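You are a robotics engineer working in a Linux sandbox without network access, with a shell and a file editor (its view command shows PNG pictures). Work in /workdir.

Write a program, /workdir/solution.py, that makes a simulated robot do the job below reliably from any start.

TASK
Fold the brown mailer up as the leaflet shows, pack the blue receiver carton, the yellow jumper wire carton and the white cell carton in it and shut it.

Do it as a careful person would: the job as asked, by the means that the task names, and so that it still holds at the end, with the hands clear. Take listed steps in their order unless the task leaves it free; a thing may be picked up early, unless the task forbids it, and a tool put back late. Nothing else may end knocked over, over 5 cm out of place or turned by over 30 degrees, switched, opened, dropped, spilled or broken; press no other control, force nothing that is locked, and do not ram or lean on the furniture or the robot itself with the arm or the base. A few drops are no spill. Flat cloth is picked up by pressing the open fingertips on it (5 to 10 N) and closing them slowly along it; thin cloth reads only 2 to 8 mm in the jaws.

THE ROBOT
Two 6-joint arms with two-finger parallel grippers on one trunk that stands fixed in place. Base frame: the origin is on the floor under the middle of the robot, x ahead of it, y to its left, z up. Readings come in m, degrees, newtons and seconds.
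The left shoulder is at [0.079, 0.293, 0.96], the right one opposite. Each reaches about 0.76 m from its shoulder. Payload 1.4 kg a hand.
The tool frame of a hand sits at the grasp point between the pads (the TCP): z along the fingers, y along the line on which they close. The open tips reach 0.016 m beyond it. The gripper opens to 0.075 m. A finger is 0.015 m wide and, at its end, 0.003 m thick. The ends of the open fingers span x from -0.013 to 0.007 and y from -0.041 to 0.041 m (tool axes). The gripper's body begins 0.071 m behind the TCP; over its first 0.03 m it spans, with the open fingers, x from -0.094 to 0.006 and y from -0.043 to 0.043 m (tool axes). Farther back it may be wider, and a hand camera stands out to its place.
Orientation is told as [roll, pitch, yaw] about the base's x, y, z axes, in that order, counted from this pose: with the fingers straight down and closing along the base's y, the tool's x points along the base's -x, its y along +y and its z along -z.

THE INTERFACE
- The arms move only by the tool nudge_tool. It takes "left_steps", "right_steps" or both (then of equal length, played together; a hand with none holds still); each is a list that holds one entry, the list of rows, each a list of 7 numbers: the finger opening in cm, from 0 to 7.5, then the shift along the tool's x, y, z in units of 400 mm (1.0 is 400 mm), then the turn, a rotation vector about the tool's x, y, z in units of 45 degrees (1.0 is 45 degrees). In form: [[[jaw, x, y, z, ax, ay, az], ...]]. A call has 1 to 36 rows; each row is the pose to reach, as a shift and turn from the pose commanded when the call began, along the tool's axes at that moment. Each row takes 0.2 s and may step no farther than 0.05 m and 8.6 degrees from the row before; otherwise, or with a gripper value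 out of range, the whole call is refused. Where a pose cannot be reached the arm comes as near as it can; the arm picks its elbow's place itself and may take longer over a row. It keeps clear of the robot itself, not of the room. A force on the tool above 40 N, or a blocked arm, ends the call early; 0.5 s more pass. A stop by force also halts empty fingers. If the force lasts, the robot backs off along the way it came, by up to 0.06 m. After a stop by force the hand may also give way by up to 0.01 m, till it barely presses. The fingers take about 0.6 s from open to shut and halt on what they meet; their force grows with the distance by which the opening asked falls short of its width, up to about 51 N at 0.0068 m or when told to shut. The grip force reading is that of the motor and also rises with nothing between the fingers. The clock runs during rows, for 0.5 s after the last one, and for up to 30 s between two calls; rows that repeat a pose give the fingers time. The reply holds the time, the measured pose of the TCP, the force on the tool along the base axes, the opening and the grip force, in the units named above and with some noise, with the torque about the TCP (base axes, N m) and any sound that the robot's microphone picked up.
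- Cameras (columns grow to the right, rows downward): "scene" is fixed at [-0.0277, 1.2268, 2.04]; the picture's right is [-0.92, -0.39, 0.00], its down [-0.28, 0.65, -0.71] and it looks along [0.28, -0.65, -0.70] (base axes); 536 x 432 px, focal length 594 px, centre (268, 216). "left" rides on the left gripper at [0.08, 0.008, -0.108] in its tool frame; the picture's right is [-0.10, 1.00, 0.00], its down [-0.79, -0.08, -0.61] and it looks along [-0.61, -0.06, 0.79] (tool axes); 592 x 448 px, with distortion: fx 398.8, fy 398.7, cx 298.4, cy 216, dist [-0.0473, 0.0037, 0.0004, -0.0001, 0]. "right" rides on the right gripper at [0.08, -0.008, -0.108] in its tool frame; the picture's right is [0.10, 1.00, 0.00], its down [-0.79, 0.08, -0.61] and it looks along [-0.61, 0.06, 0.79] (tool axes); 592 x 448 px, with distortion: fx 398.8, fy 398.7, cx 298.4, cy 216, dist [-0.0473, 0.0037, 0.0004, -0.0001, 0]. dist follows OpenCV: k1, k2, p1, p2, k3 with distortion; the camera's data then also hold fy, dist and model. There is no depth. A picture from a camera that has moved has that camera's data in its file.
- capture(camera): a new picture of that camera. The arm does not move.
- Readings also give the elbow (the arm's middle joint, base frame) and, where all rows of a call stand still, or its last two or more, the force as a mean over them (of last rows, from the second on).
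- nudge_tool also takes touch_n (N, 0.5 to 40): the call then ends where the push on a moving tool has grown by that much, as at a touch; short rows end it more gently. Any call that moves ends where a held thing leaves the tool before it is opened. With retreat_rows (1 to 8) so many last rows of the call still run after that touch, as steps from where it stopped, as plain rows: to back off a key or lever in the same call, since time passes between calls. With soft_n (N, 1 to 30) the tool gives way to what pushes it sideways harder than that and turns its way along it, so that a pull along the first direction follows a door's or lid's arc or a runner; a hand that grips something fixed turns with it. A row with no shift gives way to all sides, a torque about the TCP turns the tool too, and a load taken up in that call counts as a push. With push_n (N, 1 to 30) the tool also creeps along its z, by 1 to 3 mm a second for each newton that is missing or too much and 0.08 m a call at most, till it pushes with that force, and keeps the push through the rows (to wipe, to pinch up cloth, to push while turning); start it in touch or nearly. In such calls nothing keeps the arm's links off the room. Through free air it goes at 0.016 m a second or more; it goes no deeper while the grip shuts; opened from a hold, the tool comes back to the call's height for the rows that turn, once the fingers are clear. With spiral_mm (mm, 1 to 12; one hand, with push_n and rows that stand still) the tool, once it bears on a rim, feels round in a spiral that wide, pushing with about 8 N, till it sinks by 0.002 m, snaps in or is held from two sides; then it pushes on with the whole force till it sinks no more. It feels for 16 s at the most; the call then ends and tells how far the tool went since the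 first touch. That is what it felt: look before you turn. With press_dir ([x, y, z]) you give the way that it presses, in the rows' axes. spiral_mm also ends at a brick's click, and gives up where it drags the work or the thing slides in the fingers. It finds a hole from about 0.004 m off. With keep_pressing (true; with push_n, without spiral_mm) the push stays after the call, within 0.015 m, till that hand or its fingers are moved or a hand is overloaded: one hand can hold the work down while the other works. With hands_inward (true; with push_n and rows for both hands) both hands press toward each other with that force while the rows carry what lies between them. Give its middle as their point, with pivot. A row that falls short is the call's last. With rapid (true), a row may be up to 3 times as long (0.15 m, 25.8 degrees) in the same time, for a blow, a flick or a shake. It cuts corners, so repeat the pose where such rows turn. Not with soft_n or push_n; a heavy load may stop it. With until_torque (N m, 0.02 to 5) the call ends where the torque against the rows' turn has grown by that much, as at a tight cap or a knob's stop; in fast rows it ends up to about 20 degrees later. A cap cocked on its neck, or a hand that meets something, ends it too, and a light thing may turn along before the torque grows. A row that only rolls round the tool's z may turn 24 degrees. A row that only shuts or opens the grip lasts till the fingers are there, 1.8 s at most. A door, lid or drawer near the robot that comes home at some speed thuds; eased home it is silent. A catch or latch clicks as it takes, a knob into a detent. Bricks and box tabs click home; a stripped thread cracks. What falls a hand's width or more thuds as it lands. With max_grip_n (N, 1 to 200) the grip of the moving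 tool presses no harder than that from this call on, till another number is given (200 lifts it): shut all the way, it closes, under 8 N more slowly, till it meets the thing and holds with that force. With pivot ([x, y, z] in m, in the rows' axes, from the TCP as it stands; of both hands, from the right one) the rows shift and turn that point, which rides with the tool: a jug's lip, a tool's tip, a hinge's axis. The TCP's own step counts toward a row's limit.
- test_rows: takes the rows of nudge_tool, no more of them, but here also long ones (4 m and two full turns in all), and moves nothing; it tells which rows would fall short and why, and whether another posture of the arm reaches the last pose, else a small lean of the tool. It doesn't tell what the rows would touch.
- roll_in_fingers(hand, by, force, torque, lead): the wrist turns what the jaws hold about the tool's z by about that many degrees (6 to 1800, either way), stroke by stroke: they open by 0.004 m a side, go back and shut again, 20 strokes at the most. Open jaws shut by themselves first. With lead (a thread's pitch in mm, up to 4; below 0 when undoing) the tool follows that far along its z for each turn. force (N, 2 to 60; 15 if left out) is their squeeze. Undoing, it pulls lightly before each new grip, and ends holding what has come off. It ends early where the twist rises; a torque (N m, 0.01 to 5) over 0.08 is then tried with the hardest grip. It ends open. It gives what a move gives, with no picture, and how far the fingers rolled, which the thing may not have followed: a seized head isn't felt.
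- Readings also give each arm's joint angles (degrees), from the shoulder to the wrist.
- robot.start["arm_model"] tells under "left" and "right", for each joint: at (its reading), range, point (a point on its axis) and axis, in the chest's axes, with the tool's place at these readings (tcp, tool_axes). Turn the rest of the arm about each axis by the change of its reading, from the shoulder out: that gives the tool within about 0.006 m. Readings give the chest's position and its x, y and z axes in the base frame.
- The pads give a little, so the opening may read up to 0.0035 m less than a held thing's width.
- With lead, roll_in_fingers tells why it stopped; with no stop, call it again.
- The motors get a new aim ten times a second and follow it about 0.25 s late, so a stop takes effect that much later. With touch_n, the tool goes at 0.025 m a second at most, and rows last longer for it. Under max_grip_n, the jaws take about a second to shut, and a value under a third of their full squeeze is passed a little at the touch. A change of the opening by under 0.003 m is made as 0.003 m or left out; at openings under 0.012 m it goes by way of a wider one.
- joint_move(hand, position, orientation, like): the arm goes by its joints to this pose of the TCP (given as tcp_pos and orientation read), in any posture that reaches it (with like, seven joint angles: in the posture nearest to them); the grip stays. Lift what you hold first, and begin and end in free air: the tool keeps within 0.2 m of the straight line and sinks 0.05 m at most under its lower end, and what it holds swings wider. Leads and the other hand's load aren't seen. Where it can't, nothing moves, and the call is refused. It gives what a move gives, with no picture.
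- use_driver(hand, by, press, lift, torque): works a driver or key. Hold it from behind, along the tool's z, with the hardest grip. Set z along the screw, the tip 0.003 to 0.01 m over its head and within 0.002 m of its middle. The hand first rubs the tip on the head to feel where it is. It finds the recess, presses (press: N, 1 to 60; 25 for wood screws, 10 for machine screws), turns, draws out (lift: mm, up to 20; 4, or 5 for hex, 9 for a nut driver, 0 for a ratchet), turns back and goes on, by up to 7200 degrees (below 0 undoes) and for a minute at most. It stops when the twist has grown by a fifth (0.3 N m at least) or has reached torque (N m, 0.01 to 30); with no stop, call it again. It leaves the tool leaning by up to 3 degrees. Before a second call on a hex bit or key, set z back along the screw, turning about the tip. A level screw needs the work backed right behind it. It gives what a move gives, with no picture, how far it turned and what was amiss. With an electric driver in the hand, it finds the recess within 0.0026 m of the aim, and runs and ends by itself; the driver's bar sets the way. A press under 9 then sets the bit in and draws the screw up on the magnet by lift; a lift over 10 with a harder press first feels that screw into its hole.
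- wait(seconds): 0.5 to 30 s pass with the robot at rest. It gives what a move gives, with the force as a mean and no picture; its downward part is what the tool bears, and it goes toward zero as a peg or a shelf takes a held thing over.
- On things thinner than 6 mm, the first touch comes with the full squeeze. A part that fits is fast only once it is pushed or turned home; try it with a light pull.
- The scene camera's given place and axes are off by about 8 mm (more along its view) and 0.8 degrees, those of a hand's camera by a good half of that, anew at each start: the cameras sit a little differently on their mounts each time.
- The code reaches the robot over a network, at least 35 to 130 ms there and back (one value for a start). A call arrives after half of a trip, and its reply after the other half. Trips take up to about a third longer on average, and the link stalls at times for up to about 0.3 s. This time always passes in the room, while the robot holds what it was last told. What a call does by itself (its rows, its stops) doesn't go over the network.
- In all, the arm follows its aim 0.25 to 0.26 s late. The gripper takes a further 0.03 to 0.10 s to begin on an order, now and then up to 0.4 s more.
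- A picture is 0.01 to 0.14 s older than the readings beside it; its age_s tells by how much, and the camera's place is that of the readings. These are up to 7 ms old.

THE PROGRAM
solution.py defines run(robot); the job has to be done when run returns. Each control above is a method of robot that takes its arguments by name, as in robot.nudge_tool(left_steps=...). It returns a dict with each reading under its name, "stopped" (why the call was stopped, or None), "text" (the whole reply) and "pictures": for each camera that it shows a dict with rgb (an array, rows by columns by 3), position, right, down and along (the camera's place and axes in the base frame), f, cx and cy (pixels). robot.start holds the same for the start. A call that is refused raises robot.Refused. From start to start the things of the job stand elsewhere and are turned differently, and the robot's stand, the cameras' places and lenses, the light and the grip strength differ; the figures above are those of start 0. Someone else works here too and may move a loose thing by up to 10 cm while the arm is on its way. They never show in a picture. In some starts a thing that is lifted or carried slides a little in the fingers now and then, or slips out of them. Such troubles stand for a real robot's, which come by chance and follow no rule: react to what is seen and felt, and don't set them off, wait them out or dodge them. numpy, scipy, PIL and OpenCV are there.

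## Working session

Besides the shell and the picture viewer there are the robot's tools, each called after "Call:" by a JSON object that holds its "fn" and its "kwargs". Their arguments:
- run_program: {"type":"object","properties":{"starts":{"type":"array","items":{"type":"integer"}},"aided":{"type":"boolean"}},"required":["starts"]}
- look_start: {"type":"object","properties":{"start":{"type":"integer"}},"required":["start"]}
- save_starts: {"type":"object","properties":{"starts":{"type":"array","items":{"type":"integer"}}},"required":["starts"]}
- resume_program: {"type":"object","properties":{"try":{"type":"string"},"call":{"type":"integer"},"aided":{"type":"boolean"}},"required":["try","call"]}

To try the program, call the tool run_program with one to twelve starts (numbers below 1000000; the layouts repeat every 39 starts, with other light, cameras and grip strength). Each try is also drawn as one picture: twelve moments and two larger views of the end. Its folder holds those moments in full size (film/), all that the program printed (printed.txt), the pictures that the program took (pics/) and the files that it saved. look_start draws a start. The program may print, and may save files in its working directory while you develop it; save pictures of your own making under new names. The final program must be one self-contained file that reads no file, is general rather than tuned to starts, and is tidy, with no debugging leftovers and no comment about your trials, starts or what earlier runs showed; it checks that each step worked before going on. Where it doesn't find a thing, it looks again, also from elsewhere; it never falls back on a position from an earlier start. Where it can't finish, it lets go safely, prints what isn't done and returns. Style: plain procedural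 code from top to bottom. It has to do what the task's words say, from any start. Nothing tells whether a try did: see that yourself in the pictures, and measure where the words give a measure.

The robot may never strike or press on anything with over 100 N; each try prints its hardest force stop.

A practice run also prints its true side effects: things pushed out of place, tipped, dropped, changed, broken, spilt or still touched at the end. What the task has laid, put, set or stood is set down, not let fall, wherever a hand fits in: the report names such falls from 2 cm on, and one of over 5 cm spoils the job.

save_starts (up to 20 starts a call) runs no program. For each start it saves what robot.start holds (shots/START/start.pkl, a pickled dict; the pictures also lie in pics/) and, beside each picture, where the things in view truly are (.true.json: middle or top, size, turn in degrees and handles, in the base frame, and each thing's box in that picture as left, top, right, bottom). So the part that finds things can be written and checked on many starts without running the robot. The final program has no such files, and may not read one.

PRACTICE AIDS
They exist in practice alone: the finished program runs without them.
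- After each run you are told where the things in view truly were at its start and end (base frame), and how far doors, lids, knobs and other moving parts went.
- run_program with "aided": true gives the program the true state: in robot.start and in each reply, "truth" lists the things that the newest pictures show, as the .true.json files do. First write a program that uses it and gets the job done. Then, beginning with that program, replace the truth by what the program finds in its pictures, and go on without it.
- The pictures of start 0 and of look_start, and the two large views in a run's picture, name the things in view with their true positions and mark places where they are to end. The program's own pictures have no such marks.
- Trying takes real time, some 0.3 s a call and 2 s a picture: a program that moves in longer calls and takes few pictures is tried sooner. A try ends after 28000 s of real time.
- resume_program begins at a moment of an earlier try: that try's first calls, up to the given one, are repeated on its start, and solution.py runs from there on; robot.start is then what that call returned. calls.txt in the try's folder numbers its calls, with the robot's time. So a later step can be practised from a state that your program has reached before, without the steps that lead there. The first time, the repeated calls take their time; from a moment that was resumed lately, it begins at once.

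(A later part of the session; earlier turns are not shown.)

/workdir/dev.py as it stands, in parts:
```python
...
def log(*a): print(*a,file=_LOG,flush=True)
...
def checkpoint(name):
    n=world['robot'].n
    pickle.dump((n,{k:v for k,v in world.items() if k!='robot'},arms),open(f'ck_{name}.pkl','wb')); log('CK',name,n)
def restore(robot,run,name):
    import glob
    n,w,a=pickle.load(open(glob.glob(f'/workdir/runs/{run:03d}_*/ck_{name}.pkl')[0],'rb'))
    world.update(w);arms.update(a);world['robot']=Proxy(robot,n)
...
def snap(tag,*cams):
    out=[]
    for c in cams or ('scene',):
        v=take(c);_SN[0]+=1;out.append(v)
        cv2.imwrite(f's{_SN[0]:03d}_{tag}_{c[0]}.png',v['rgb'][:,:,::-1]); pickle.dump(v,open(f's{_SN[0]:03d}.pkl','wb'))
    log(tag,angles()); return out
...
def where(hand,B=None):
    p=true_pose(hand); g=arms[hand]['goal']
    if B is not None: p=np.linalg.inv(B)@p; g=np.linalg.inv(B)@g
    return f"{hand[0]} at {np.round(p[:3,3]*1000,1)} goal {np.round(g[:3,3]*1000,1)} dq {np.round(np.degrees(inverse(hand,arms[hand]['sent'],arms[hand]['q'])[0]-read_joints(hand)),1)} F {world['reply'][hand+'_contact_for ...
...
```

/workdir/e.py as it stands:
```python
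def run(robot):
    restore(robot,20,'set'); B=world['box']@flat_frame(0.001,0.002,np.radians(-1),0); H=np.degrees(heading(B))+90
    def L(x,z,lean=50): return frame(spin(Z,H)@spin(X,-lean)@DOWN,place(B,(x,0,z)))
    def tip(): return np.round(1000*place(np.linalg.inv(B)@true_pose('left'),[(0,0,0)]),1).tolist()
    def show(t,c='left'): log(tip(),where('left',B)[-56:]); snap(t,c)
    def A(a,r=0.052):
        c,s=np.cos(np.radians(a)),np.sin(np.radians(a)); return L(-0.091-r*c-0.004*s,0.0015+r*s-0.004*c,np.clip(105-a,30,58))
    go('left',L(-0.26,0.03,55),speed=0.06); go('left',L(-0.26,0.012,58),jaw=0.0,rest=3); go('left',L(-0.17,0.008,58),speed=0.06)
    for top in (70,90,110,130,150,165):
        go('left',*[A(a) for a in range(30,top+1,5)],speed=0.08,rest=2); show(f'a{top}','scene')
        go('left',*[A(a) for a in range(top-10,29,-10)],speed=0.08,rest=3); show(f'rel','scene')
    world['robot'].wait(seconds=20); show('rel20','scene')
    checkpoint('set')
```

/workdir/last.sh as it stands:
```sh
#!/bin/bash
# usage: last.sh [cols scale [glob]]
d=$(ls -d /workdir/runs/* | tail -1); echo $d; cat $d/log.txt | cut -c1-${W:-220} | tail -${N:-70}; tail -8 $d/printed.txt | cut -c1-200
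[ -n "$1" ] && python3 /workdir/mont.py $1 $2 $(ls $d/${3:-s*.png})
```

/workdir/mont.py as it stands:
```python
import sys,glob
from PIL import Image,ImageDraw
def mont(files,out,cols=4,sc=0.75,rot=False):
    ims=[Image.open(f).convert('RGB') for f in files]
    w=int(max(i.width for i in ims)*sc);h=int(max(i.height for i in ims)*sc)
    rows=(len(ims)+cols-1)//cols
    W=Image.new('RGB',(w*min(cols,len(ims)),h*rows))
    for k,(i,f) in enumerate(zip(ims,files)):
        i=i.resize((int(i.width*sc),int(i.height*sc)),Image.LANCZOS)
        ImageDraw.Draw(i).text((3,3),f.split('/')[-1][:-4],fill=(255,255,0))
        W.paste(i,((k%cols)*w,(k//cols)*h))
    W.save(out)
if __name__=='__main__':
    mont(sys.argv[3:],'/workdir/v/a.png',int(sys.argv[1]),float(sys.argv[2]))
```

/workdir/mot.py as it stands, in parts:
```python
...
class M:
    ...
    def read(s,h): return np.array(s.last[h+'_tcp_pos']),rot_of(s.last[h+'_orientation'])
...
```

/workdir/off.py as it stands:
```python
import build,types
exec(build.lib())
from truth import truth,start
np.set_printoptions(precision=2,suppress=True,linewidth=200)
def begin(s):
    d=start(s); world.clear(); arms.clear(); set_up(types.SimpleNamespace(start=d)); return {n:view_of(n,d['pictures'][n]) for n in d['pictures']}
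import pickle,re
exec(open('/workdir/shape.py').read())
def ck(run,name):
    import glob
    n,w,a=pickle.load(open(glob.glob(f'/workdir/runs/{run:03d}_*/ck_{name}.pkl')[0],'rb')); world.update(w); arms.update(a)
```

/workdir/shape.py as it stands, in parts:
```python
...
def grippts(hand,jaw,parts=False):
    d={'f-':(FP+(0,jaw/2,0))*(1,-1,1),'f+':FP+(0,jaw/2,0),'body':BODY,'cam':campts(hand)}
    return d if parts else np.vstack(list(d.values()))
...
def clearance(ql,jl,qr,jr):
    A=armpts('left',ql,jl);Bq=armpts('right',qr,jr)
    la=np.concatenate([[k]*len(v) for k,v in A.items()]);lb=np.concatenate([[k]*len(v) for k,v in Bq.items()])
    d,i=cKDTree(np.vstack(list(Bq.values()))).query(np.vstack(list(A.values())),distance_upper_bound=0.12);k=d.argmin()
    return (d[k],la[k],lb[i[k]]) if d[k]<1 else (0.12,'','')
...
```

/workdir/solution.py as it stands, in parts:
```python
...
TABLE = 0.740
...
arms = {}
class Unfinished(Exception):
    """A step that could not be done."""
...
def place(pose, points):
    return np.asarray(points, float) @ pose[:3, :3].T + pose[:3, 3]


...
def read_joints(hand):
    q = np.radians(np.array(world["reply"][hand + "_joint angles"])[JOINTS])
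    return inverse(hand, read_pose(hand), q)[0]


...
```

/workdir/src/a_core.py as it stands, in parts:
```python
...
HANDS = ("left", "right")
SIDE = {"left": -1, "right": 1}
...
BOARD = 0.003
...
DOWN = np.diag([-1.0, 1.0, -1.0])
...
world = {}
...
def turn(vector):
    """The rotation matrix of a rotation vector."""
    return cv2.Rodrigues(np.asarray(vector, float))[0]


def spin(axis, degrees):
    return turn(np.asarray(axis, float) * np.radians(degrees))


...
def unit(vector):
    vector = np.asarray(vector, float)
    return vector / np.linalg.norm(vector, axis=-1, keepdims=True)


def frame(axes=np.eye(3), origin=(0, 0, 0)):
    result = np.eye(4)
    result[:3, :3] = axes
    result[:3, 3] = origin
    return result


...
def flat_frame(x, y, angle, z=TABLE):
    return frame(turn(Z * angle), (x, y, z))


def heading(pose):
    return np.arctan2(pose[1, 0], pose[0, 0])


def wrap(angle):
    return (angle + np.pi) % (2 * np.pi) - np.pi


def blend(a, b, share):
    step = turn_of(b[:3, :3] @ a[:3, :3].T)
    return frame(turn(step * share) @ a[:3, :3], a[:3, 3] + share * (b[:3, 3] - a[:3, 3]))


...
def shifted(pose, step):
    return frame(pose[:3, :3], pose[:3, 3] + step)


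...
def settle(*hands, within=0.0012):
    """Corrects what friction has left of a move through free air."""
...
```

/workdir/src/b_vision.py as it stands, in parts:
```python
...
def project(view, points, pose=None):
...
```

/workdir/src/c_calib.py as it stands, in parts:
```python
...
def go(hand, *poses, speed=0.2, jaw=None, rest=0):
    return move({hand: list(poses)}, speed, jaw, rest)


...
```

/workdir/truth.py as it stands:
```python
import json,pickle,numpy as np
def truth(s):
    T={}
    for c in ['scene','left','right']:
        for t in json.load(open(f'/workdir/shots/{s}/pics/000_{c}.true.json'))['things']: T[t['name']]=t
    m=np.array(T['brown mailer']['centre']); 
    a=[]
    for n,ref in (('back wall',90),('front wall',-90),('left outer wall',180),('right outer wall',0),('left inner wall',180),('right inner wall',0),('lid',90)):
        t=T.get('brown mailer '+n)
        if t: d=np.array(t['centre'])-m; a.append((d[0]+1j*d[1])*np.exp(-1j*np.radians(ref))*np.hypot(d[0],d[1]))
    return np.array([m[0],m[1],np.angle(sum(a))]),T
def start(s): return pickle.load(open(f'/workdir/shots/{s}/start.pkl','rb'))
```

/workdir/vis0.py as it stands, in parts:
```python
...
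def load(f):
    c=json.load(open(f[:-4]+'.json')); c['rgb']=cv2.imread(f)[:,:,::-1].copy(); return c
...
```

Call:
{"fn": "resume_program", "kwargs": {"try": "020_start2", "call": 70, "aided": true}}

```text
start 2: the program ran to its end; ended at 182 s after 29 calls; force stops 1, the hardest at 40 N; side effects: spares box is still touched; picture: runs/021_start2/film.png
truly, at the start (base frame, m): brown mailer middle [0.432, 0.118, 0.741], turned -93.0 degrees; blue receiver carton middle [0.301, -0.089, 0.748], turned 82.0 degrees; brown mailer inside top [0.436, 0.118, 0.743], turned -93.0 degrees; yellow jumper wire carton middle [0.376, -0.183, 0.748], turned 23.0 degrees; white cell carton middle [0.542, -0.108, 0.749], turned 130.0 degrees; brown mailer front wall middle [0.347, 0.122, 0.741], turned to 0.0 degrees (shut 90.0, open 0.0); brown mailer right inner wall middle [0.423, -0.073, 0.741], turned to 0.0 degrees (shut 90.0, open 0.0); brown mailer left front ear middle [0.354, 0.233, 0.741], turned to -0.0 degrees (shut 90.0, open 0.0); brown mailer right front ear middle [0.343, 0.011, 0.741], turned to -0.0 degrees (shut 90.0, open 0.0); brown mailer right wall top middle [0.424, -0.039, 0.741], turned to 0.0 degrees (shut 90.0, open 0.0); brown mailer left outer wall middle [0.438, 0.24, 0.741], turned to -0.0 degrees (shut 90.0, open 0.0); brown mailer right outer wall middle [0.426, -0.004, 0.741], turned to -0.0 degrees (shut 90.0, open 0.0); brown mailer left wall top middle [0.44, 0.275, 0.741], turned to 0.0 degrees (shut 90.0, open 0.0); brown mailer back wall middle [0.518, 0.114, 0.741], turned to -0.0 degrees (shut 90.0, open 0.0); brown mailer left inner wall middle [0.442, 0.309, 0.741], turned to 0.0 degrees (shut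 90.0, open 0.0); brown mailer right back ear middle [0.511, 0.003, 0.741], turned to 0.0 degrees (shut 90.0, open 0.0)
truly, at the end (base frame, m): brown mailer middle [0.435, 0.033, 0.741], turned -96.0 degrees; blue receiver carton middle [0.295, -0.103, 0.748], turned 65.0 degrees; brown mailer inside top [0.439, 0.033, 0.743], turned -96.0 degrees; yellow jumper wire carton middle [0.372, -0.226, 0.748], turned 23.0 degrees; white cell carton middle [0.543, -0.115, 0.749], turned 134.0 degrees; brown mailer front wall middle [0.35, 0.043, 0.742], turned to 0.1 degrees (shut 90.0, open 0.0); brown mailer back wall middle [0.52, 0.024, 0.741], turned to -0.0 degrees (shut 90.0, open 0.0); brown mailer right outer wall middle [0.421, -0.089, 0.741], turned to -0.0 degrees (shut 90.0, open 0.0); brown mailer left outer wall middle [0.449, 0.154, 0.751], turned to 16.6 degrees (shut 90.0, open 0.0); brown mailer left inner wall middle [0.456, 0.22, 0.769], turned to -1.4 degrees (shut 90.0, open 0.0); brown mailer right back ear middle [0.506, -0.087, 0.742], turned to 0.4 degrees (shut 90.0, open 0.0); brown mailer right front ear middle [0.339, -0.068, 0.742], turned to 0.5 degrees (shut 90.0, open 0.0); brown mailer left back ear middle [0.531, 0.134, 0.742], turned to 0.0 degrees (shut 90.0, open 0.0); brown mailer left front ear middle [0.364, 0.153, 0.742], turned to 0.1 degrees (shut 90.0, open 0.0); brown mailer left wall top middle [0.452, 0.187, 0.76], turned to -1.4 degrees (shut 90.0, open 0.0); brown mailer right wall top middle [0.417, -0.123, 0.742], turned to 0.2 degrees (shut 90.0, open 0.0)
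truly, parts that move: brown mailer front wall turns from 90 (shut) to 0 (open) degrees: 0 at the start, 0 to 0.1 on the way, 0.1 at the end; brown mailer right inner wall turns from 90 (shut) to 0 (open) degrees: 0 at the start, 0 to 0 on the way, 0 at the end; brown mailer left front ear turns from 90 (shut) to 0 (open) degrees: -0 at the start, -0 to 0.2 on the way, 0.1 at the end; brown mailer right front ear turns from 90 (shut) to 0 (open) degrees: -0 at the start, -0 to 0.6 on the way, 0.5 at the end; brown mailer right wall top turns from 90 (shut) to 0 (open) degrees: 0 at the start, 0 to 0.2 on the way, 0.2 at the end; brown mailer left outer wall turns from 90 (shut) to 0 (open) degrees: -0 at the start, -0 to 50 on the way, 16.6 at the end; brown mailer right outer wall turns from 90 (shut) to 0 (open) degrees: -0 at the start, -0 to 0.2 on the way, -0 at the end; brown mailer left wall top turns from 90 (shut) to 0 (open) degrees: 0 at the start, -4.5 to 9 on the way, -1.4 at the end
```

```bash
cd /workdir; ./last.sh 5 0.5
```

```text
/workdir/runs/021_start2
  ! 73 stopped in row 4 (left hand): the force on the tool passed its limit at 40 N (the readings are from after the stop); the commanded pose is now the measured one stops so far: 1, the hardest at 40 N / stopped in row
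  ! 74  stops so far: 1, the hardest at 40 N
[[-191.8, -4.8, 34.9]]  ] dq [ 9.7 -3.3  2.4 -3.2 -3.4  9.6] F [6.3, 4.0, -0.5]
a70 liw=2 low=29 lwt=2 | [0.435, 0.116, 0.741] -95.0 t0
  ! 76  stops so far: 1, the hardest at 40 N
[[-216.4, -4.5, 10.7]] ] dq [ 8.7 -4.3 10.1 -7.9 -6.   7.4] F [-8.3, -6.5, 3.3]
rel liw=1 low=22 lwt=1 | [0.435, 0.116, 0.741] -95.0 t0
  ! 78  stops so far: 1, the hardest at 40 N
[[-169.6, -5.0, 35.3]] 5] dq [ 9.5 -3.2  0.4 -1.4 -3.   9.2] F [7.9, 3.9, -1.2]
a90 liw=5 low=41 lwt=5 | [0.435, 0.115, 0.741] -95.0 t0
  ! 80  stops so far: 1, the hardest at 40 N
[[-214.8, -3.3, 10.8]] ] dq [ 8.3 -4.3 10.3 -7.8 -6.1  7.1] F [-9.4, -7.1, 4.0]
rel liw=1 low=22 lwt=1 | [0.435, 0.115, 0.741] -95.0 t0
  ! 82  stops so far: 1, the hardest at 40 N
[[-152.0, -4.1, 35.0]] 7] dq [ 9.4 -2.6 -0.1 -1.6 -3.7  9.5] F [6.6, 4.0, -0.9]
a110 liw=7 low=44 lwt=7 | [0.435, 0.106, 0.741] -94.0 t0
  ! 84  stops so far: 1, the hardest at 40 N
[[-219.2, -3.0, 9.6]] ] dq [ 8.9 -5.2 11.7 -8.8 -6.2  7.8] F [-1.5, -2.9, 2.1]
rel liw=1 low=22 lwt=1 | [0.435, 0.106, 0.741] -94.0 t0
  ! 86  stops so far: 1, the hardest at 40 N
[[-152.8, -0.8, 24.0]] .9] dq [10.8  0.5 -0.2 -1.3 -6.1 10.3] F [1.3, 4.7, 4.5]
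a130 liw=2 low=23 lwt=2 | [0.435, 0.066, 0.741] -96.0 t0
  ! 88  stops so far: 1, the hardest at 40 N
[[-217.1, -3.5, 9.1]] ] dq [ 8.6 -5.1 11.2 -8.4 -6.1  7.7] F [-8.6, -6.3, 2.6]
rel liw=1 low=22 lwt=1 | [0.435, 0.064, 0.741] -96.0 t0
  ! 90  stops so far: 1, the hardest at 40 N
[[-139.5, -2.5, 7.8]] .] dq [10.6  0.1 -0.4 -1.6 -6.1 10.5] F [-1.0, 4.1, 2.9]
a150 liw=-3 low=15 lwt=-3 | [0.435, 0.039, 0.741] -96.0 t0
  ! 92  stops so far: 1, the hardest at 40 N
[[-215.6, -4.7, 8.1]] ] dq [ 8.5 -4.3  9.6 -7.2 -6.1  7.4] F [-8.4, -5.1, 3.4]
rel liw=-1 low=19 lwt=-1 | [0.435, 0.037, 0.741] -96.0 t0
  ! 94  stops so far: 1, the hardest at 40 N
[[-136.3, -1.2, 2.1]] .8] dq [11.3  0.7  0.  -2.9 -5.1 10.8] F [1.1, 6.0, 7.0]
a165 liw=-4 low=12 lwt=-4 | [0.435, 0.034, 0.741] -96.0 t0
  ! 96  stops so far: 1, the hardest at 40 N
[[-213.7, -1.5, 13.5]] ] dq [ 8.3 -4.5 10.6 -7.6 -6.   7. ] F [-9.1, -5.4, 3.3]
rel liw=-1 low=16 lwt=-1 | [0.435, 0.033, 0.741] -96.0 t0
  ! 98  stops so far: 1, the hardest at 40 N
[[-213.7, -1.5, 13.5]] ] dq [ 8.3 -4.5 10.6 -7.6 -6.   7. ] F [-9.1, -5.4, 3.3]
rel20 liw=-1 low=17 lwt=-1 | [0.435, 0.033, 0.741] -96.0 t0
CK set 99
```

View /workdir/v/a.png

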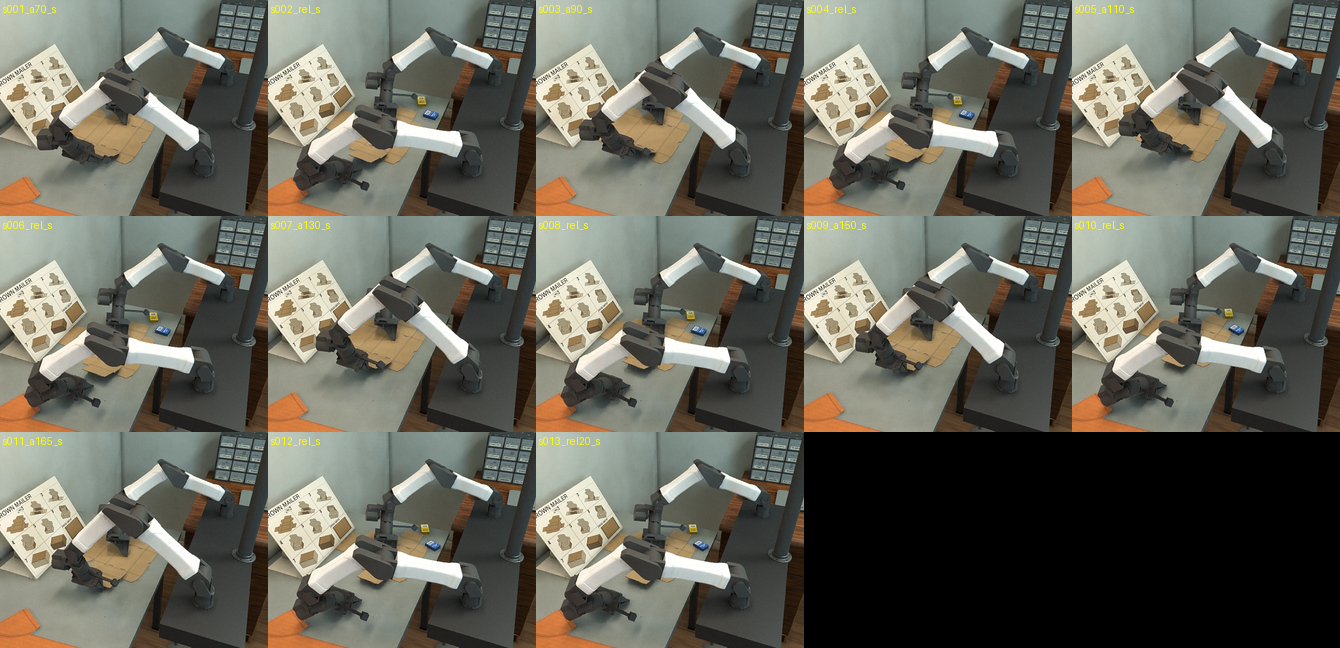

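```bash
cd /workdir; cat >> dev.py <<'E'
def low(hand,pose,jaw): return (place(pose,grippts(hand,jaw))[:,2].min()-TABLE)*1000
_move=move
def move(paths,speed=0.15,jaw=None,rest=0,**o):
    for hand,poses in paths.items():
        j=jaw.get(hand) if isinstance(jaw,dict) else jaw; j=arms[hand]['jaw'] if j is None else j
        for k,p in enumerate(poses):
            p=p[0] if isinstance(p,tuple) else p
            z=low(hand,p,max(j,arms[hand]['jaw']) if k==0 else j)
            if z<-2.5: log(f'  ?? {hand} stop {k} is {z:.0f} mm under the table')
    ok=_move(paths,speed,jaw,rest,**o)
    c=clearance(read_joints('left')+arms['left']['offset'],arms['left']['jaw'],read_joints('right')+arms['right']['offset'],arms['right']['jaw'])
    if c[0]<0.008: log(f'  ?? arms {c[0]*1000:.0f} mm apart {c[1]} {c[2]}')
    if not ok and not o: raise Unfinished('stopped')
    return ok
E
cat > build.py <<'E'
import sys,glob
def lib(): return '\n\n'.join(open(f).read() for f in sorted(glob.glob('/workdir/src/*.py')))
if __name__=='__main__':
    files=sys.argv[1:] or ['shape.py','dev.py','e.py']
    open('/workdir/solution.py','w').write(lib()+''.join('\n\n'+open('/workdir/'+f).read() for f in files))
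E
sed -i "s/go('left',L(-0.26,0.03,55),speed=0.06); go('left',L(-0.26,0.012,58),jaw=0.0,rest=3); go('left',L(-0.17,0.008,58),speed=0.06)/go('left',L(-0.26,0.05,50),speed=0.06); go('left',L(-0.26,0.05,50),jaw=0.0,rest=4); go('left',L(-0.26,0.012,58),L(-0.17,0.008,58),speed=0.06)/" e.py; python3 build.py
```

```text
(no output)
```

Call:
{"fn": "resume_program", "kwargs": {"try": "020_start2", "call": 70, "aided": true}}

```text
start 2: the program ran to its end; ended at 185 s after 29 calls; force stops 0; side effects: spares box is still touched; picture: runs/022_start2/film.png
truly, at the start (base frame, m): brown mailer middle [0.432, 0.118, 0.741], turned -93.0 degrees; blue receiver carton middle [0.301, -0.089, 0.748], turned 82.0 degrees; brown mailer inside top [0.436, 0.118, 0.743], turned -93.0 degrees; yellow jumper wire carton middle [0.376, -0.183, 0.748], turned 23.0 degrees; white cell carton middle [0.542, -0.108, 0.749], turned 130.0 degrees; brown mailer front wall middle [0.347, 0.122, 0.741], turned to 0.0 degrees (shut 90.0, open 0.0); brown mailer right inner wall middle [0.423, -0.073, 0.741], turned to 0.0 degrees (shut 90.0, open 0.0); brown mailer left front ear middle [0.354, 0.233, 0.741], turned to -0.0 degrees (shut 90.0, open 0.0); brown mailer right front ear middle [0.343, 0.011, 0.741], turned to -0.0 degrees (shut 90.0, open 0.0); brown mailer right wall top middle [0.424, -0.039, 0.741], turned to 0.0 degrees (shut 90.0, open 0.0); brown mailer left outer wall middle [0.438, 0.24, 0.741], turned to -0.0 degrees (shut 90.0, open 0.0); brown mailer right outer wall middle [0.426, -0.004, 0.741], turned to -0.0 degrees (shut 90.0, open 0.0); brown mailer left wall top middle [0.44, 0.275, 0.741], turned to 0.0 degrees (shut 90.0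, open 0.0); brown mailer back wall middle [0.518, 0.114, 0.741], turned to -0.0 degrees (shut 90.0, open 0.0); brown mailer left inner wall middle [0.442, 0.309, 0.741], turned to 0.0 degrees (shut 90.0, open 0.0); brown mailer right back ear middle [0.511, 0.003, 0.741], turned to 0.0 degrees (shut 90.0, open 0.0)
truly, at the end (base frame, m): brown mailer middle [0.434, 0.117, 0.741], turned -94.0 degrees; blue receiver carton middle [0.301, -0.089, 0.748], turned 82.0 degrees; brown mailer inside top [0.438, 0.117, 0.743], turned -94.0 degrees; yellow jumper wire carton middle [0.376, -0.183, 0.748], turned 23.0 degrees; white cell carton middle [0.542, -0.108, 0.749], turned 130.0 degrees; brown mailer right outer wall middle [0.425, -0.005, 0.742], turned to 0.2 degrees (shut 90.0, open 0.0); brown mailer left outer wall middle [0.441, 0.214, 0.773], turned to 78.7 degrees (shut 90.0, open 0.0); brown mailer left wall top middle [0.442, 0.221, 0.807], turned to 0.0 degrees (shut 90.0, open 0.0); brown mailer right wall top middle [0.422, -0.04, 0.742], turned to -0.0 degrees (shut 90.0, open 0.0); brown mailer left inner wall middle [0.442, 0.227, 0.84], turned to 0.1 degrees (shut 90.0, open 0.0); brown mailer right back ear middle [0.51, 0.0, 0.742], turned to 0.2 degrees (shut 90.0, open 0.0); brown mailer left back ear middle [0.526, 0.222, 0.742], turned to 0.0 degrees (shut 90.0, open 0.0); brown mailer right front ear middle [0.342, 0.012, 0.742], turned to 0.2 degrees (shut 90.0, open 0.0); brown mailer left front ear middle [0.358, 0.234, 0.742], turned to -0.0 degrees (shut 90.0, open 0.0); brown mailer right inner wall middle [0.42, -0.074, 0.742], turned to -0.0 degrees (shut 90.0, open 0.0); brown mailer back wall middle [0.519, 0.111, 0.741], turned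 to 0.0 degrees (shut 90.0, open 0.0)
truly, parts that move: brown mailer front wall turns from 90 (shut) to 0 (open) degrees: 0 at the start, 0 to 0 on the way, 0 at the end; brown mailer right inner wall turns from 90 (shut) to 0 (open) degrees: 0 at the start, 0 to 0 on the way, -0 at the end; brown mailer left front ear turns from 90 (shut) to 0 (open) degrees: -0 at the start, -0 to -0 on the way, -0 at the end; brown mailer right front ear turns from 90 (shut) to 0 (open) degrees: -0 at the start, -0 to 0.2 on the way, 0.2 at the end; brown mailer right wall top turns from 90 (shut) to 0 (open) degrees: 0 at the start, 0 to 0 on the way, -0 at the end; brown mailer left outer wall turns from 90 (shut) to 0 (open) degrees: -0 at the start, -0 to 141.1 on the way, 78.7 at the end; brown mailer right outer wall turns from 90 (shut) to 0 (open) degrees: -0 at the start, -0 to 0.2 on the way, 0.2 at the end; brown mailer left wall top turns from 90 (shut) to 0 (open) degrees: 0 at the start, -0.2 to 5.8 on the way, 0 at the end
```

```bash
cd /workdir; ./last.sh 5 0.5
```

```text
/workdir/runs/022_start2
[[-115.3, -3.0, 47.0]]  ] dq [ 0.6 -1.5 -0.  -1.   0.8  1. ] F [6.8, 2.4, -2.8]
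a70 liw=5 low=63 lwt=6 | [0.434, 0.117, 0.741] -94.0 t0
[[-141.6, -0.9, 23.9]] ] dq [-0.1  2.1 -1.8  1.8 -0.4 -0.7] F [-7.7, -4.2, 2.9]
rel liw=2 low=38 lwt=2 | [0.434, 0.117, 0.741] -94.0 t0
[[-101.1, -1.4, 51.8]] 5] dq [ 0.7 -1.6  0.6 -1.4 -0.5  1.3] F [8.6, 2.9, -1.8]
a90 low=78 | [0.434, 0.117, 0.741] -94.0 t0
[[-141.0, 1.5, 24.2]] ] dq [-0.3  2.  -1.3  1.9 -0.4 -1.1] F [-7.2, -3.9, 2.4]
rel liw=2 low=39 lwt=2 | [0.434, 0.117, 0.741] -94.0 t0
[[-82.9, -1.0, 49.0]] 7] dq [ 0.7 -2.   0.9 -1.7 -0.9  1.2] F [6.6, 2.1, -1.7]
a110 low=100 | [0.434, 0.117, 0.741] -94.0 t0
[[-142.3, -0.4, 22.2]] ] dq [-0.1  1.2 -0.6  0.9 -0.5 -0.3] F [-8.0, -4.3, 2.5]
rel liw=1 low=49 lwt=1 | [0.434, 0.117, 0.741] -94.0 t0
[[-66.1, -1.0, 43.0]] .9] dq [ 0.9  1.6  0.4 -1.3 -0.4  1.1] F [0.3, 2.1, 4.1]
a130 low=121 | [0.434, 0.117, 0.741] -94.0 t0
[[-140.7, -0.7, 21.5]] ] dq [-0.3  1.5 -1.2  1.5 -0.4 -0.6] F [-7.9, -3.6, 3.1]
rel low=60 | [0.434, 0.117, 0.741] -94.0 t0
[[-53.4, -2.1, 34.3]] .] dq [ 1.   1.7  1.  -2.8  0.1  1.1] F [-0.3, 3.1, 3.6]
a150 low=139 | [0.434, 0.117, 0.741] -94.0 t0
[[-139.7, -1.2, 21.8]] ] dq [-0.4  1.9 -1.9  2.1 -0.5 -0.9] F [-6.6, -3.6, 2.7]
rel low=72 | [0.434, 0.117, 0.741] -94.0 t0
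[[-50.1, 0.7, 33.5]] ] dq [ 1.6  3.2  1.3 -4.1  0.7  1.1] F [-0.9, 4.2, 10.6]
a165 low=141 | [0.434, 0.117, 0.741] -94.0 t0
[[-138.5, 1.3, 25.6]] ] dq [-0.5  1.1 -0.1  0.9 -0.5 -0.8] F [-7.0, -4.0, 2.2]
rel low=79 | [0.434, 0.117, 0.741] -94.0 t0
[[-138.5, 1.3, 25.6]] ] dq [-0.5  1.1 -0.1  0.9 -0.5 -0.8] F [-7.0, -4.0, 2.2]
rel20 low=79 | [0.434, 0.117, 0.741] -94.0 t0
CK set 99
```

```bash
cd /workdir; cat > e.py <<'E'
def run(robot):
    restore(robot,22,'set'); B=world['box']@flat_frame(0.001,0.002,np.radians(-1),0); H=np.degrees(heading(B))+90
    def L(x,z,lean=50): return frame(spin(Z,H)@spin(X,-lean)@DOWN,place(B,(x,0,z)))
    def show(t,c='scene'): snap(t,c)
    def A(a,r=0.052):
        c,s=np.cos(np.radians(a)),np.sin(np.radians(a)); return L(-0.091-r*c-0.004*s,0.0015+r*s-0.004*c,np.clip(105-a,30,58))
    go('left',*[A(a) for a in range(30,66,5)],speed=0.08,rest=2)
    for top,f,t in ((148,0,0),(148,0,0),(148,0,25),(148,5,0),(148,5,0),(148,5,10),(148,15,0),(148,15,10),(148,25,0)):
        go('left',*[A(a) for a in range(68,top+1,5)],(A(top),f*(B[:3,:3]@np.array([0.64,0,-0.77]))),speed=0.08,rest=2); 
        if t: world['robot'].wait(seconds=t)
        show(f'a{top} f{f} t{t}')
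        go('left',*[A(a) for a in range(top,59,-10)],speed=0.08,rest=3); show(f'rel')
    world['robot'].wait(seconds=30);world['robot'].wait(seconds=30);world['robot'].wait(seconds=30); show('rel90','scene')
    checkpoint('set')
E
python3 build.py
```

```text
(no output)
```

Call:
{"fn": "resume_program", "kwargs": {"try": "022_start2", "call": 99, "aided": true}}

```text
start 2: the program ran to its end; ended at 410 s after 44 calls; force stops 0; side effects: spares box is still touched; picture: runs/023_start2/film.png
truly, at the start (base frame, m): brown mailer middle [0.432, 0.118, 0.741], turned -93.0 degrees; blue receiver carton middle [0.301, -0.089, 0.748], turned 82.0 degrees; brown mailer inside top [0.436, 0.118, 0.743], turned -93.0 degrees; yellow jumper wire carton middle [0.376, -0.183, 0.748], turned 23.0 degrees; white cell carton middle [0.542, -0.108, 0.749], turned 130.0 degrees; brown mailer front wall middle [0.347, 0.122, 0.741], turned to 0.0 degrees (shut 90.0, open 0.0); brown mailer right inner wall middle [0.423, -0.073, 0.741], turned to 0.0 degrees (shut 90.0, open 0.0); brown mailer left front ear middle [0.354, 0.233, 0.741], turned to -0.0 degrees (shut 90.0, open 0.0); brown mailer right front ear middle [0.343, 0.011, 0.741], turned to -0.0 degrees (shut 90.0, open 0.0); brown mailer right wall top middle [0.424, -0.039, 0.741], turned to 0.0 degrees (shut 90.0, open 0.0); brown mailer left outer wall middle [0.438, 0.24, 0.741], turned to -0.0 degrees (shut 90.0, open 0.0); brown mailer right outer wall middle [0.426, -0.004, 0.741], turned to -0.0 degrees (shut 90.0, open 0.0); brown mailer left wall top middle [0.44, 0.275, 0.741], turned to 0.0 degrees (shut 90.0, open 0.0); brown mailer back wall middle [0.518,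 0.114, 0.741], turned to -0.0 degrees (shut 90.0, open 0.0); brown mailer left inner wall middle [0.442, 0.309, 0.741], turned to 0.0 degrees (shut 90.0, open 0.0); brown mailer right back ear middle [0.511, 0.003, 0.741], turned to 0.0 degrees (shut 90.0, open 0.0)
truly, at the end (base frame, m): brown mailer middle [0.434, 0.117, 0.741], turned -94.0 degrees; brown mailer inside top [0.438, 0.116, 0.743], turned -94.0 degrees; yellow jumper wire carton middle [0.376, -0.183, 0.748], turned 23.0 degrees; white cell carton middle [0.542, -0.108, 0.749], turned 130.0 degrees; brown mailer left wall top middle [0.441, 0.214, 0.808], turned to 0.0 degrees (shut 90.0, open 0.0); brown mailer left outer wall middle [0.441, 0.21, 0.773], turned to 84.3 degrees (shut 90.0, open 0.0); brown mailer right outer wall middle [0.424, -0.005, 0.742], turned to 0.1 degrees (shut 90.0, open 0.0); brown mailer left inner wall middle [0.441, 0.217, 0.842], turned to 0.1 degrees (shut 90.0, open 0.0); brown mailer right wall top middle [0.422, -0.04, 0.742], turned to -0.1 degrees (shut 90.0, open 0.0); brown mailer right back ear middle [0.509, -0.001, 0.742], turned to 0.2 degrees (shut 90.0, open 0.0); brown mailer left back ear middle [0.526, 0.221, 0.742], turned to 0.0 degrees (shut 90.0, open 0.0); brown mailer right front ear middle [0.341, 0.012, 0.742], turned to 0.2 degrees (shut 90.0, open 0.0); brown mailer left front ear middle [0.358, 0.234, 0.742], turned to 0.0 degrees (shut 90.0, open 0.0); brown mailer right inner wall middle [0.419, -0.074, 0.742], turned to -0.0 degrees (shut 90.0, open 0.0); brown mailer back wall middle [0.519, 0.11, 0.741], turned to 0.0 degrees (shut 90.0, open 0.0); brown mailer front wall middle [0.349, 0.123, 0.742], turned to 0.0 degrees (shut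 90.0, open 0.0)
truly, parts that move: brown mailer front wall turns from 90 (shut) to 0 (open) degrees: 0 at the start, 0 to 0 on the way, 0 at the end; brown mailer right inner wall turns from 90 (shut) to 0 (open) degrees: 0 at the start, 0 to 0 on the way, -0 at the end; brown mailer left front ear turns from 90 (shut) to 0 (open) degrees: -0 at the start, -0 to -0 on the way, 0 at the end; brown mailer right front ear turns from 90 (shut) to 0 (open) degrees: -0 at the start, -0 to 0.2 on the way, 0.2 at the end; brown mailer right wall top turns from 90 (shut) to 0 (open) degrees: 0 at the start, -0.1 to 0 on the way, -0.1 at the end; brown mailer left outer wall turns from 90 (shut) to 0 (open) degrees: -0 at the start, -0 to 142.4 on the way, 84.3 at the end; brown mailer right outer wall turns from 90 (shut) to 0 (open) degrees: -0 at the start, -0 to 0.2 on the way, 0.1 at the end; brown mailer left wall top turns from 90 (shut) to 0 (open) degrees: 0 at the start, -0.2 to 5.8 on the way, 0 at the end
```

```bash
cd /workdir; ./last.sh 5 0.5
```

```text
/workdir/runs/023_start2
a148 f0 t0 low=139 | [0.434, 0.117, 0.741] -94.0 t0
rel low=80 | [0.434, 0.117, 0.741] -94.0 t0
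a148 f0 t0 low=139 | [0.434, 0.117, 0.741] -94.0 t0
rel low=80 | [0.434, 0.117, 0.741] -94.0 t0
a148 f0 t25 low=140 | [0.434, 0.117, 0.741] -94.0 t0
rel low=83 | [0.434, 0.117, 0.741] -94.0 t0
a148 f5 t0 low=141 | [0.434, 0.117, 0.741] -94.0 t0
rel low=83 | [0.434, 0.117, 0.741] -94.0 t0
a148 f5 t0 low=140 | [0.434, 0.117, 0.741] -94.0 t0
rel low=83 | [0.434, 0.117, 0.741] -94.0 t0
a148 f5 t10 low=141 | [0.434, 0.117, 0.741] -94.0 t0
rel low=84 | [0.434, 0.117, 0.741] -94.0 t0
a148 f15 t0 low=142 | [0.434, 0.117, 0.741] -94.0 t0
rel low=84 | [0.434, 0.117, 0.741] -94.0 t0
a148 f15 t10 low=142 | [0.434, 0.117, 0.741] -94.0 t0
rel low=84 | [0.434, 0.117, 0.741] -94.0 t0
a148 f25 t0 low=142 | [0.434, 0.117, 0.741] -94.0 t0
rel low=84 | [0.434, 0.117, 0.741] -94.0 t0
rel90 low=84 | [0.434, 0.117, 0.741] -94.0 t0
CK set 143Traceback (most recent call last):
  File "/workdir/mont.py", line 14, in <module>
    mont(sys.argv[3:],'/workdir/v/a.png',int(sys.argv[1]),float(sys.argv[2]))
    ~~~~^^^^^^^^^^^^^^^^^^^^^^^^^^^^^^^^^^^^^^^^^^^^^^^^^^^^^^^^^^^^^^^^^^^^^
  File "/workdir/mont.py", line 4, in mont
    ims=[Image.open(f).convert('RGB') for f in files]
         ~~~~~~~~~~^^^
    fp = builtins.open(filename, "rb")
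FileNotFoundError: [Errno 2] No such file or directory: '/workdir/runs/023_start2/s001_a148'
```

```bash
cd /workdir
cat > tops.py <<'E'
from off import *
import sys,json
out=[]
for s in map(int,sys.argv[1:]):
    v=begin(s); c=0.003; xs=np.arange(0.95,0.0,-c); ys=np.arange(0.7,-0.45,-c)
    gy,gx=np.meshgrid(ys,xs); px=project(v['scene'],np.stack([gx,gy,gx*0+TABLE],-1)).astype(np.float32)
    im=cv2.remap(v['scene']['rgb'],px[...,0],px[...,1],cv2.INTER_LINEAR)[:,:,::-1].copy()
    P=lambda x,y:(int((0.7-y)/c),int((0.95-x)/c))
    for x in np.arange(0.1,0.95,0.1):
        for y in np.arange(-0.4,0.7,0.1): cv2.circle(im,P(x,y),1,(255,255,255) if abs(y)>0.01 else (0,0,255),-1)
    cv2.circle(im,P(0.4,0),4,(0,0,255),1); cv2.putText(im,str(s),(3,14),0,0.5,(0,255,255))
    for t in json.load(open(f'shots/{s}/pics/000_scene.true.json'))['things']:
        if 'carton' in t['name']: cv2.circle(im,P(*t['centre'][:2]),12,(255,0,255),1)
    out.append(im)
cv2.imwrite('v/a.png',np.vstack([np.hstack(out[i:i+4]) for i in range(0,len(out),4)]))
E
python3 tops.py 0 1 3 4 5 6 7 8 9 10 11 12
```

```text
(no output)
```

View /workdir/v/a.png

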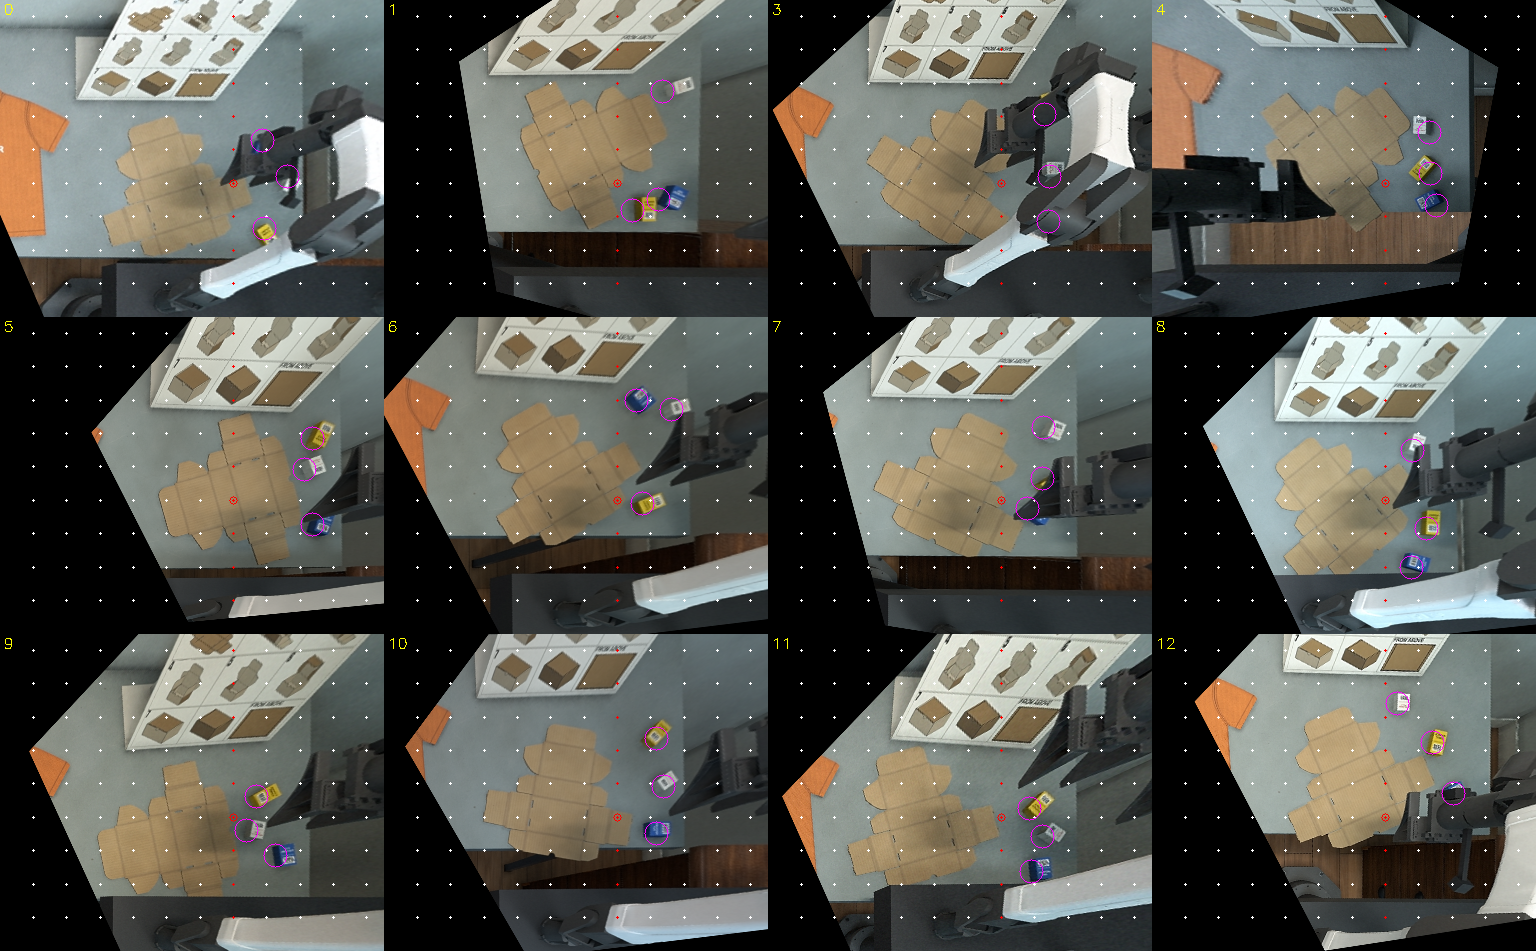

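```bash
cd /workdir
cat > src/d_fold.py <<'E'
# ----------------------------------------------------------------- folding
# A bench frame stands on the table under the mailer with x ahead. Points on it are told as
# (ahead, outward, up), outward being the side of the hand concerned.

OTHER = {"left": "right", "right": "left"}


def bench_of(box):
    quarters = np.round(heading(box) / (np.pi / 2))
    return box @ frame(turn(-Z * quarters * np.pi / 2))


def mirror(hand):
    return np.diag([1.0, -SIDE[hand], 1.0])


def hand_at(hand, bench, point, lean=0.0, pitch=0.0, yaw=0.0, touch=(0, 0, 0)):
    """The pose that puts a point of the hand at a point of the bench, the wrist leaning outward."""
    axes = spin(X, -lean) @ spin(Z, yaw) @ spin(Y, pitch) @ DOWN
    flip = mirror(hand)
    return bench @ frame(flip @ axes @ flip, flip @ (np.asarray(point, float) - axes @ touch))


def push(hand, bench, inward=0.0, down=0.0):
    return bench[:3, :3] @ mirror(hand) @ (0, -inward, -down)


def on_arc(hinge, radius, angle, ahead=0.0, proud=0.004):
    """A point just outside a panel that turns up about a crease which runs ahead."""
    cos, sin = np.cos(np.radians(angle)), np.sin(np.radians(angle))
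    return ahead, hinge + radius * cos + proud * sin, BOARD / 2 + radius * sin - proud * cos


def hold_down(hand, bench, point, lean, pitch, high=0.08):
    """Presses the shut fingers on the card and leaves them there."""
    def at(height):
        return hand_at(hand, bench, (*point, height), lean, pitch)

    go(hand, at(high), jaw=0.0, rest=2)
    go(hand, at(0.015), rest=1)
    go(hand, at(0.005), (at(0.004), -16 * Z), speed=0.04, rest=2)


def let_go(hand, high=0.08):
    pose = arms[hand]["goal"]
    go(hand, pose, shifted(pose, 0.02 * Z), speed=0.05)
    go(hand, shifted(pose, high * Z))


def get_under(hand, bench, ahead, edge, jaw=0.075):
    """Lifts a panel's cut edge by friction, then tips the outer finger under it."""
    first = np.degrees(np.arcsin(0.006 / jaw))

    def at(out, up, lean=first, pitch=0.0, yaw=-8.0):
        return hand_at(hand, bench, (ahead, edge + out, up), lean, pitch, yaw, (-0.005, jaw / 2, 0))

    go(hand, at(0.010, 0.06), jaw=jaw, rest=2)
    go(hand, at(0.010, 0.01), rest=2)
    settle(hand)
    go(hand, at(0.008, 0.001), (at(0.006, 0), push(hand, bench, 0, 4)), speed=0.03, rest=1)
    go(hand, (at(0, 0), push(hand, bench, 4, 4)), (at(0, 0), push(hand, bench, 7, 4)),
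       (at(0, 0), push(hand, bench, 5, 0)), speed=0.03, rest=1)
    mark("touch", hand)
    force = push(hand, bench, 5, 0.5)
    go(hand, (at(-0.001, 0.016), force), speed=0.03, rest=1)
    mark("up", hand)
    go(hand, (at(-0.001, 0.016, first, -30), force), (at(-0.001, 0.016, 20, -30, 0), force),
       (at(-0.001, 0.016, 40, -30, 0), force), at(-0.014, 0.016, 50, -15, 0), speed=0.03, rest=1)
    mark("under", hand)


def raise_panel(hand, bench, ahead, hinge, radius, top, jaw=0.075):
    """Swings a panel up on the outer finger that lies under its edge, and lets it spring back."""
    def at(angle, out=0.0):
        return hand_at(hand, bench, on_arc(hinge, radius + out, angle, ahead, 0.0015), 48, -15, 0, (0, jaw / 2, 0))

    first = np.degrees(0.02 / radius)
    go(hand, *[at(angle) for angle in np.linspace(first, top, 12)], speed=0.1, rest=3)
    mark("raised", hand)
    go(hand, *[at(angle) for angle in np.linspace(top, 0.38 * top, 6)], at(0.38 * top, 0.04), speed=0.1)
    mark("let", hand)


def overfold(hand, bench, ahead, hinge, first, least_lean):
    """Pushes a raised wall as far as it goes and holds it there till the crease has set."""
    def at(angle, radius=0.05):
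        return hand_at(hand, bench, on_arc(hinge, radius, angle, ahead), np.clip(105 - angle, least_lean, 56), -10)

    go(hand, arms[hand]["goal"], jaw=0.0, rest=3)
    go(hand, at(first, 0.11), at(first), speed=0.1)
    go(hand, *[at(angle) for angle in np.linspace(first, 148, 20)], speed=0.08, rest=2)
    world["robot"].wait(seconds=25)
    mark("over", hand)
    go(hand, *[at(angle) for angle in np.linspace(148, 68, 8)], at(60, 0.1), speed=0.08)
    mark("set", hand)
E
cat >> dev.py <<'E'
def mark(tag,hand=None,cams=None):
    if hand: log('   ',where(hand,world.get('bench')))
    snap(tag,*(cams or ('scene',)))
def true_box():
    m=world['robot'].truth['brown mailer']; T=flat_frame(*m['centre'][:2],np.radians(m['yaw']))
    return world['corr']@T
E
cat > e.py <<'E'
def stroke(box,target):
    pts={};turn_=wrap(heading(target)-heading(box))
    for h in HANDS:
        p=box[:3,3]+turn(-Z*turn_/2)@np.array([0,-SIDE[h]*0.085,0]); pts[h]=place(np.linalg.inv(box),p)
    def at(h,b,z): return hand_at(h,flat_frame(*place(b,pts[h])[:2],0),(0,0,z),25,-10)
    move({h:[at(h,box,0.07)] for h in HANDS},jaw=0.0,rest=2); move({h:[at(h,box,0.015)] for h in HANDS},rest=1)
    move({h:[at(h,box,0.005),(at(h,box,0.004),-7*Z)] for h in HANDS},speed=0.04,rest=2)
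    path=[blend(box,target,s) for s in np.linspace(0,1,13)]
    move({h:[(at(h,b,0.004),-7*Z+2*unit(at(h,b,0)[:3,3]-at(h,a,0)[:3,3])) for a,b in zip(path,path[1:])] for h in HANDS},speed=0.06,rest=2)
    for h in HANDS: log(where(h))
    move({h:[at(h,target,0.004),at(h,target,0.02),at(h,target,0.07)] for h in HANDS},speed=0.08)
    snap('stroke','scene')
def run(robot):
    restore(robot,7,'cal'); B=world['box']; world['corr']=B@np.linalg.inv(flat_frame(0.432,0.118,np.radians(-93)))
    stroke(B,flat_frame(0.41,0.15,np.radians(-45))); stroke(true_box(),flat_frame(0.41,0.14,0))
    bench=world['bench']=bench_of(true_box()); log(bench); checkpoint('A')
    go('left',hand_at('left',bench,(0,0.29,0.08),5))
    hold_down('right',bench,(0,0.035),52,-10)
    get_under('left',bench,0,0.2815); checkpoint('under')
    raise_panel('left',bench,0,0.054,0.213,100)
    overfold('left',bench,0,0.054,40,25); checkpoint('back')
E
python3 build.py
```

```text
(no output)
```

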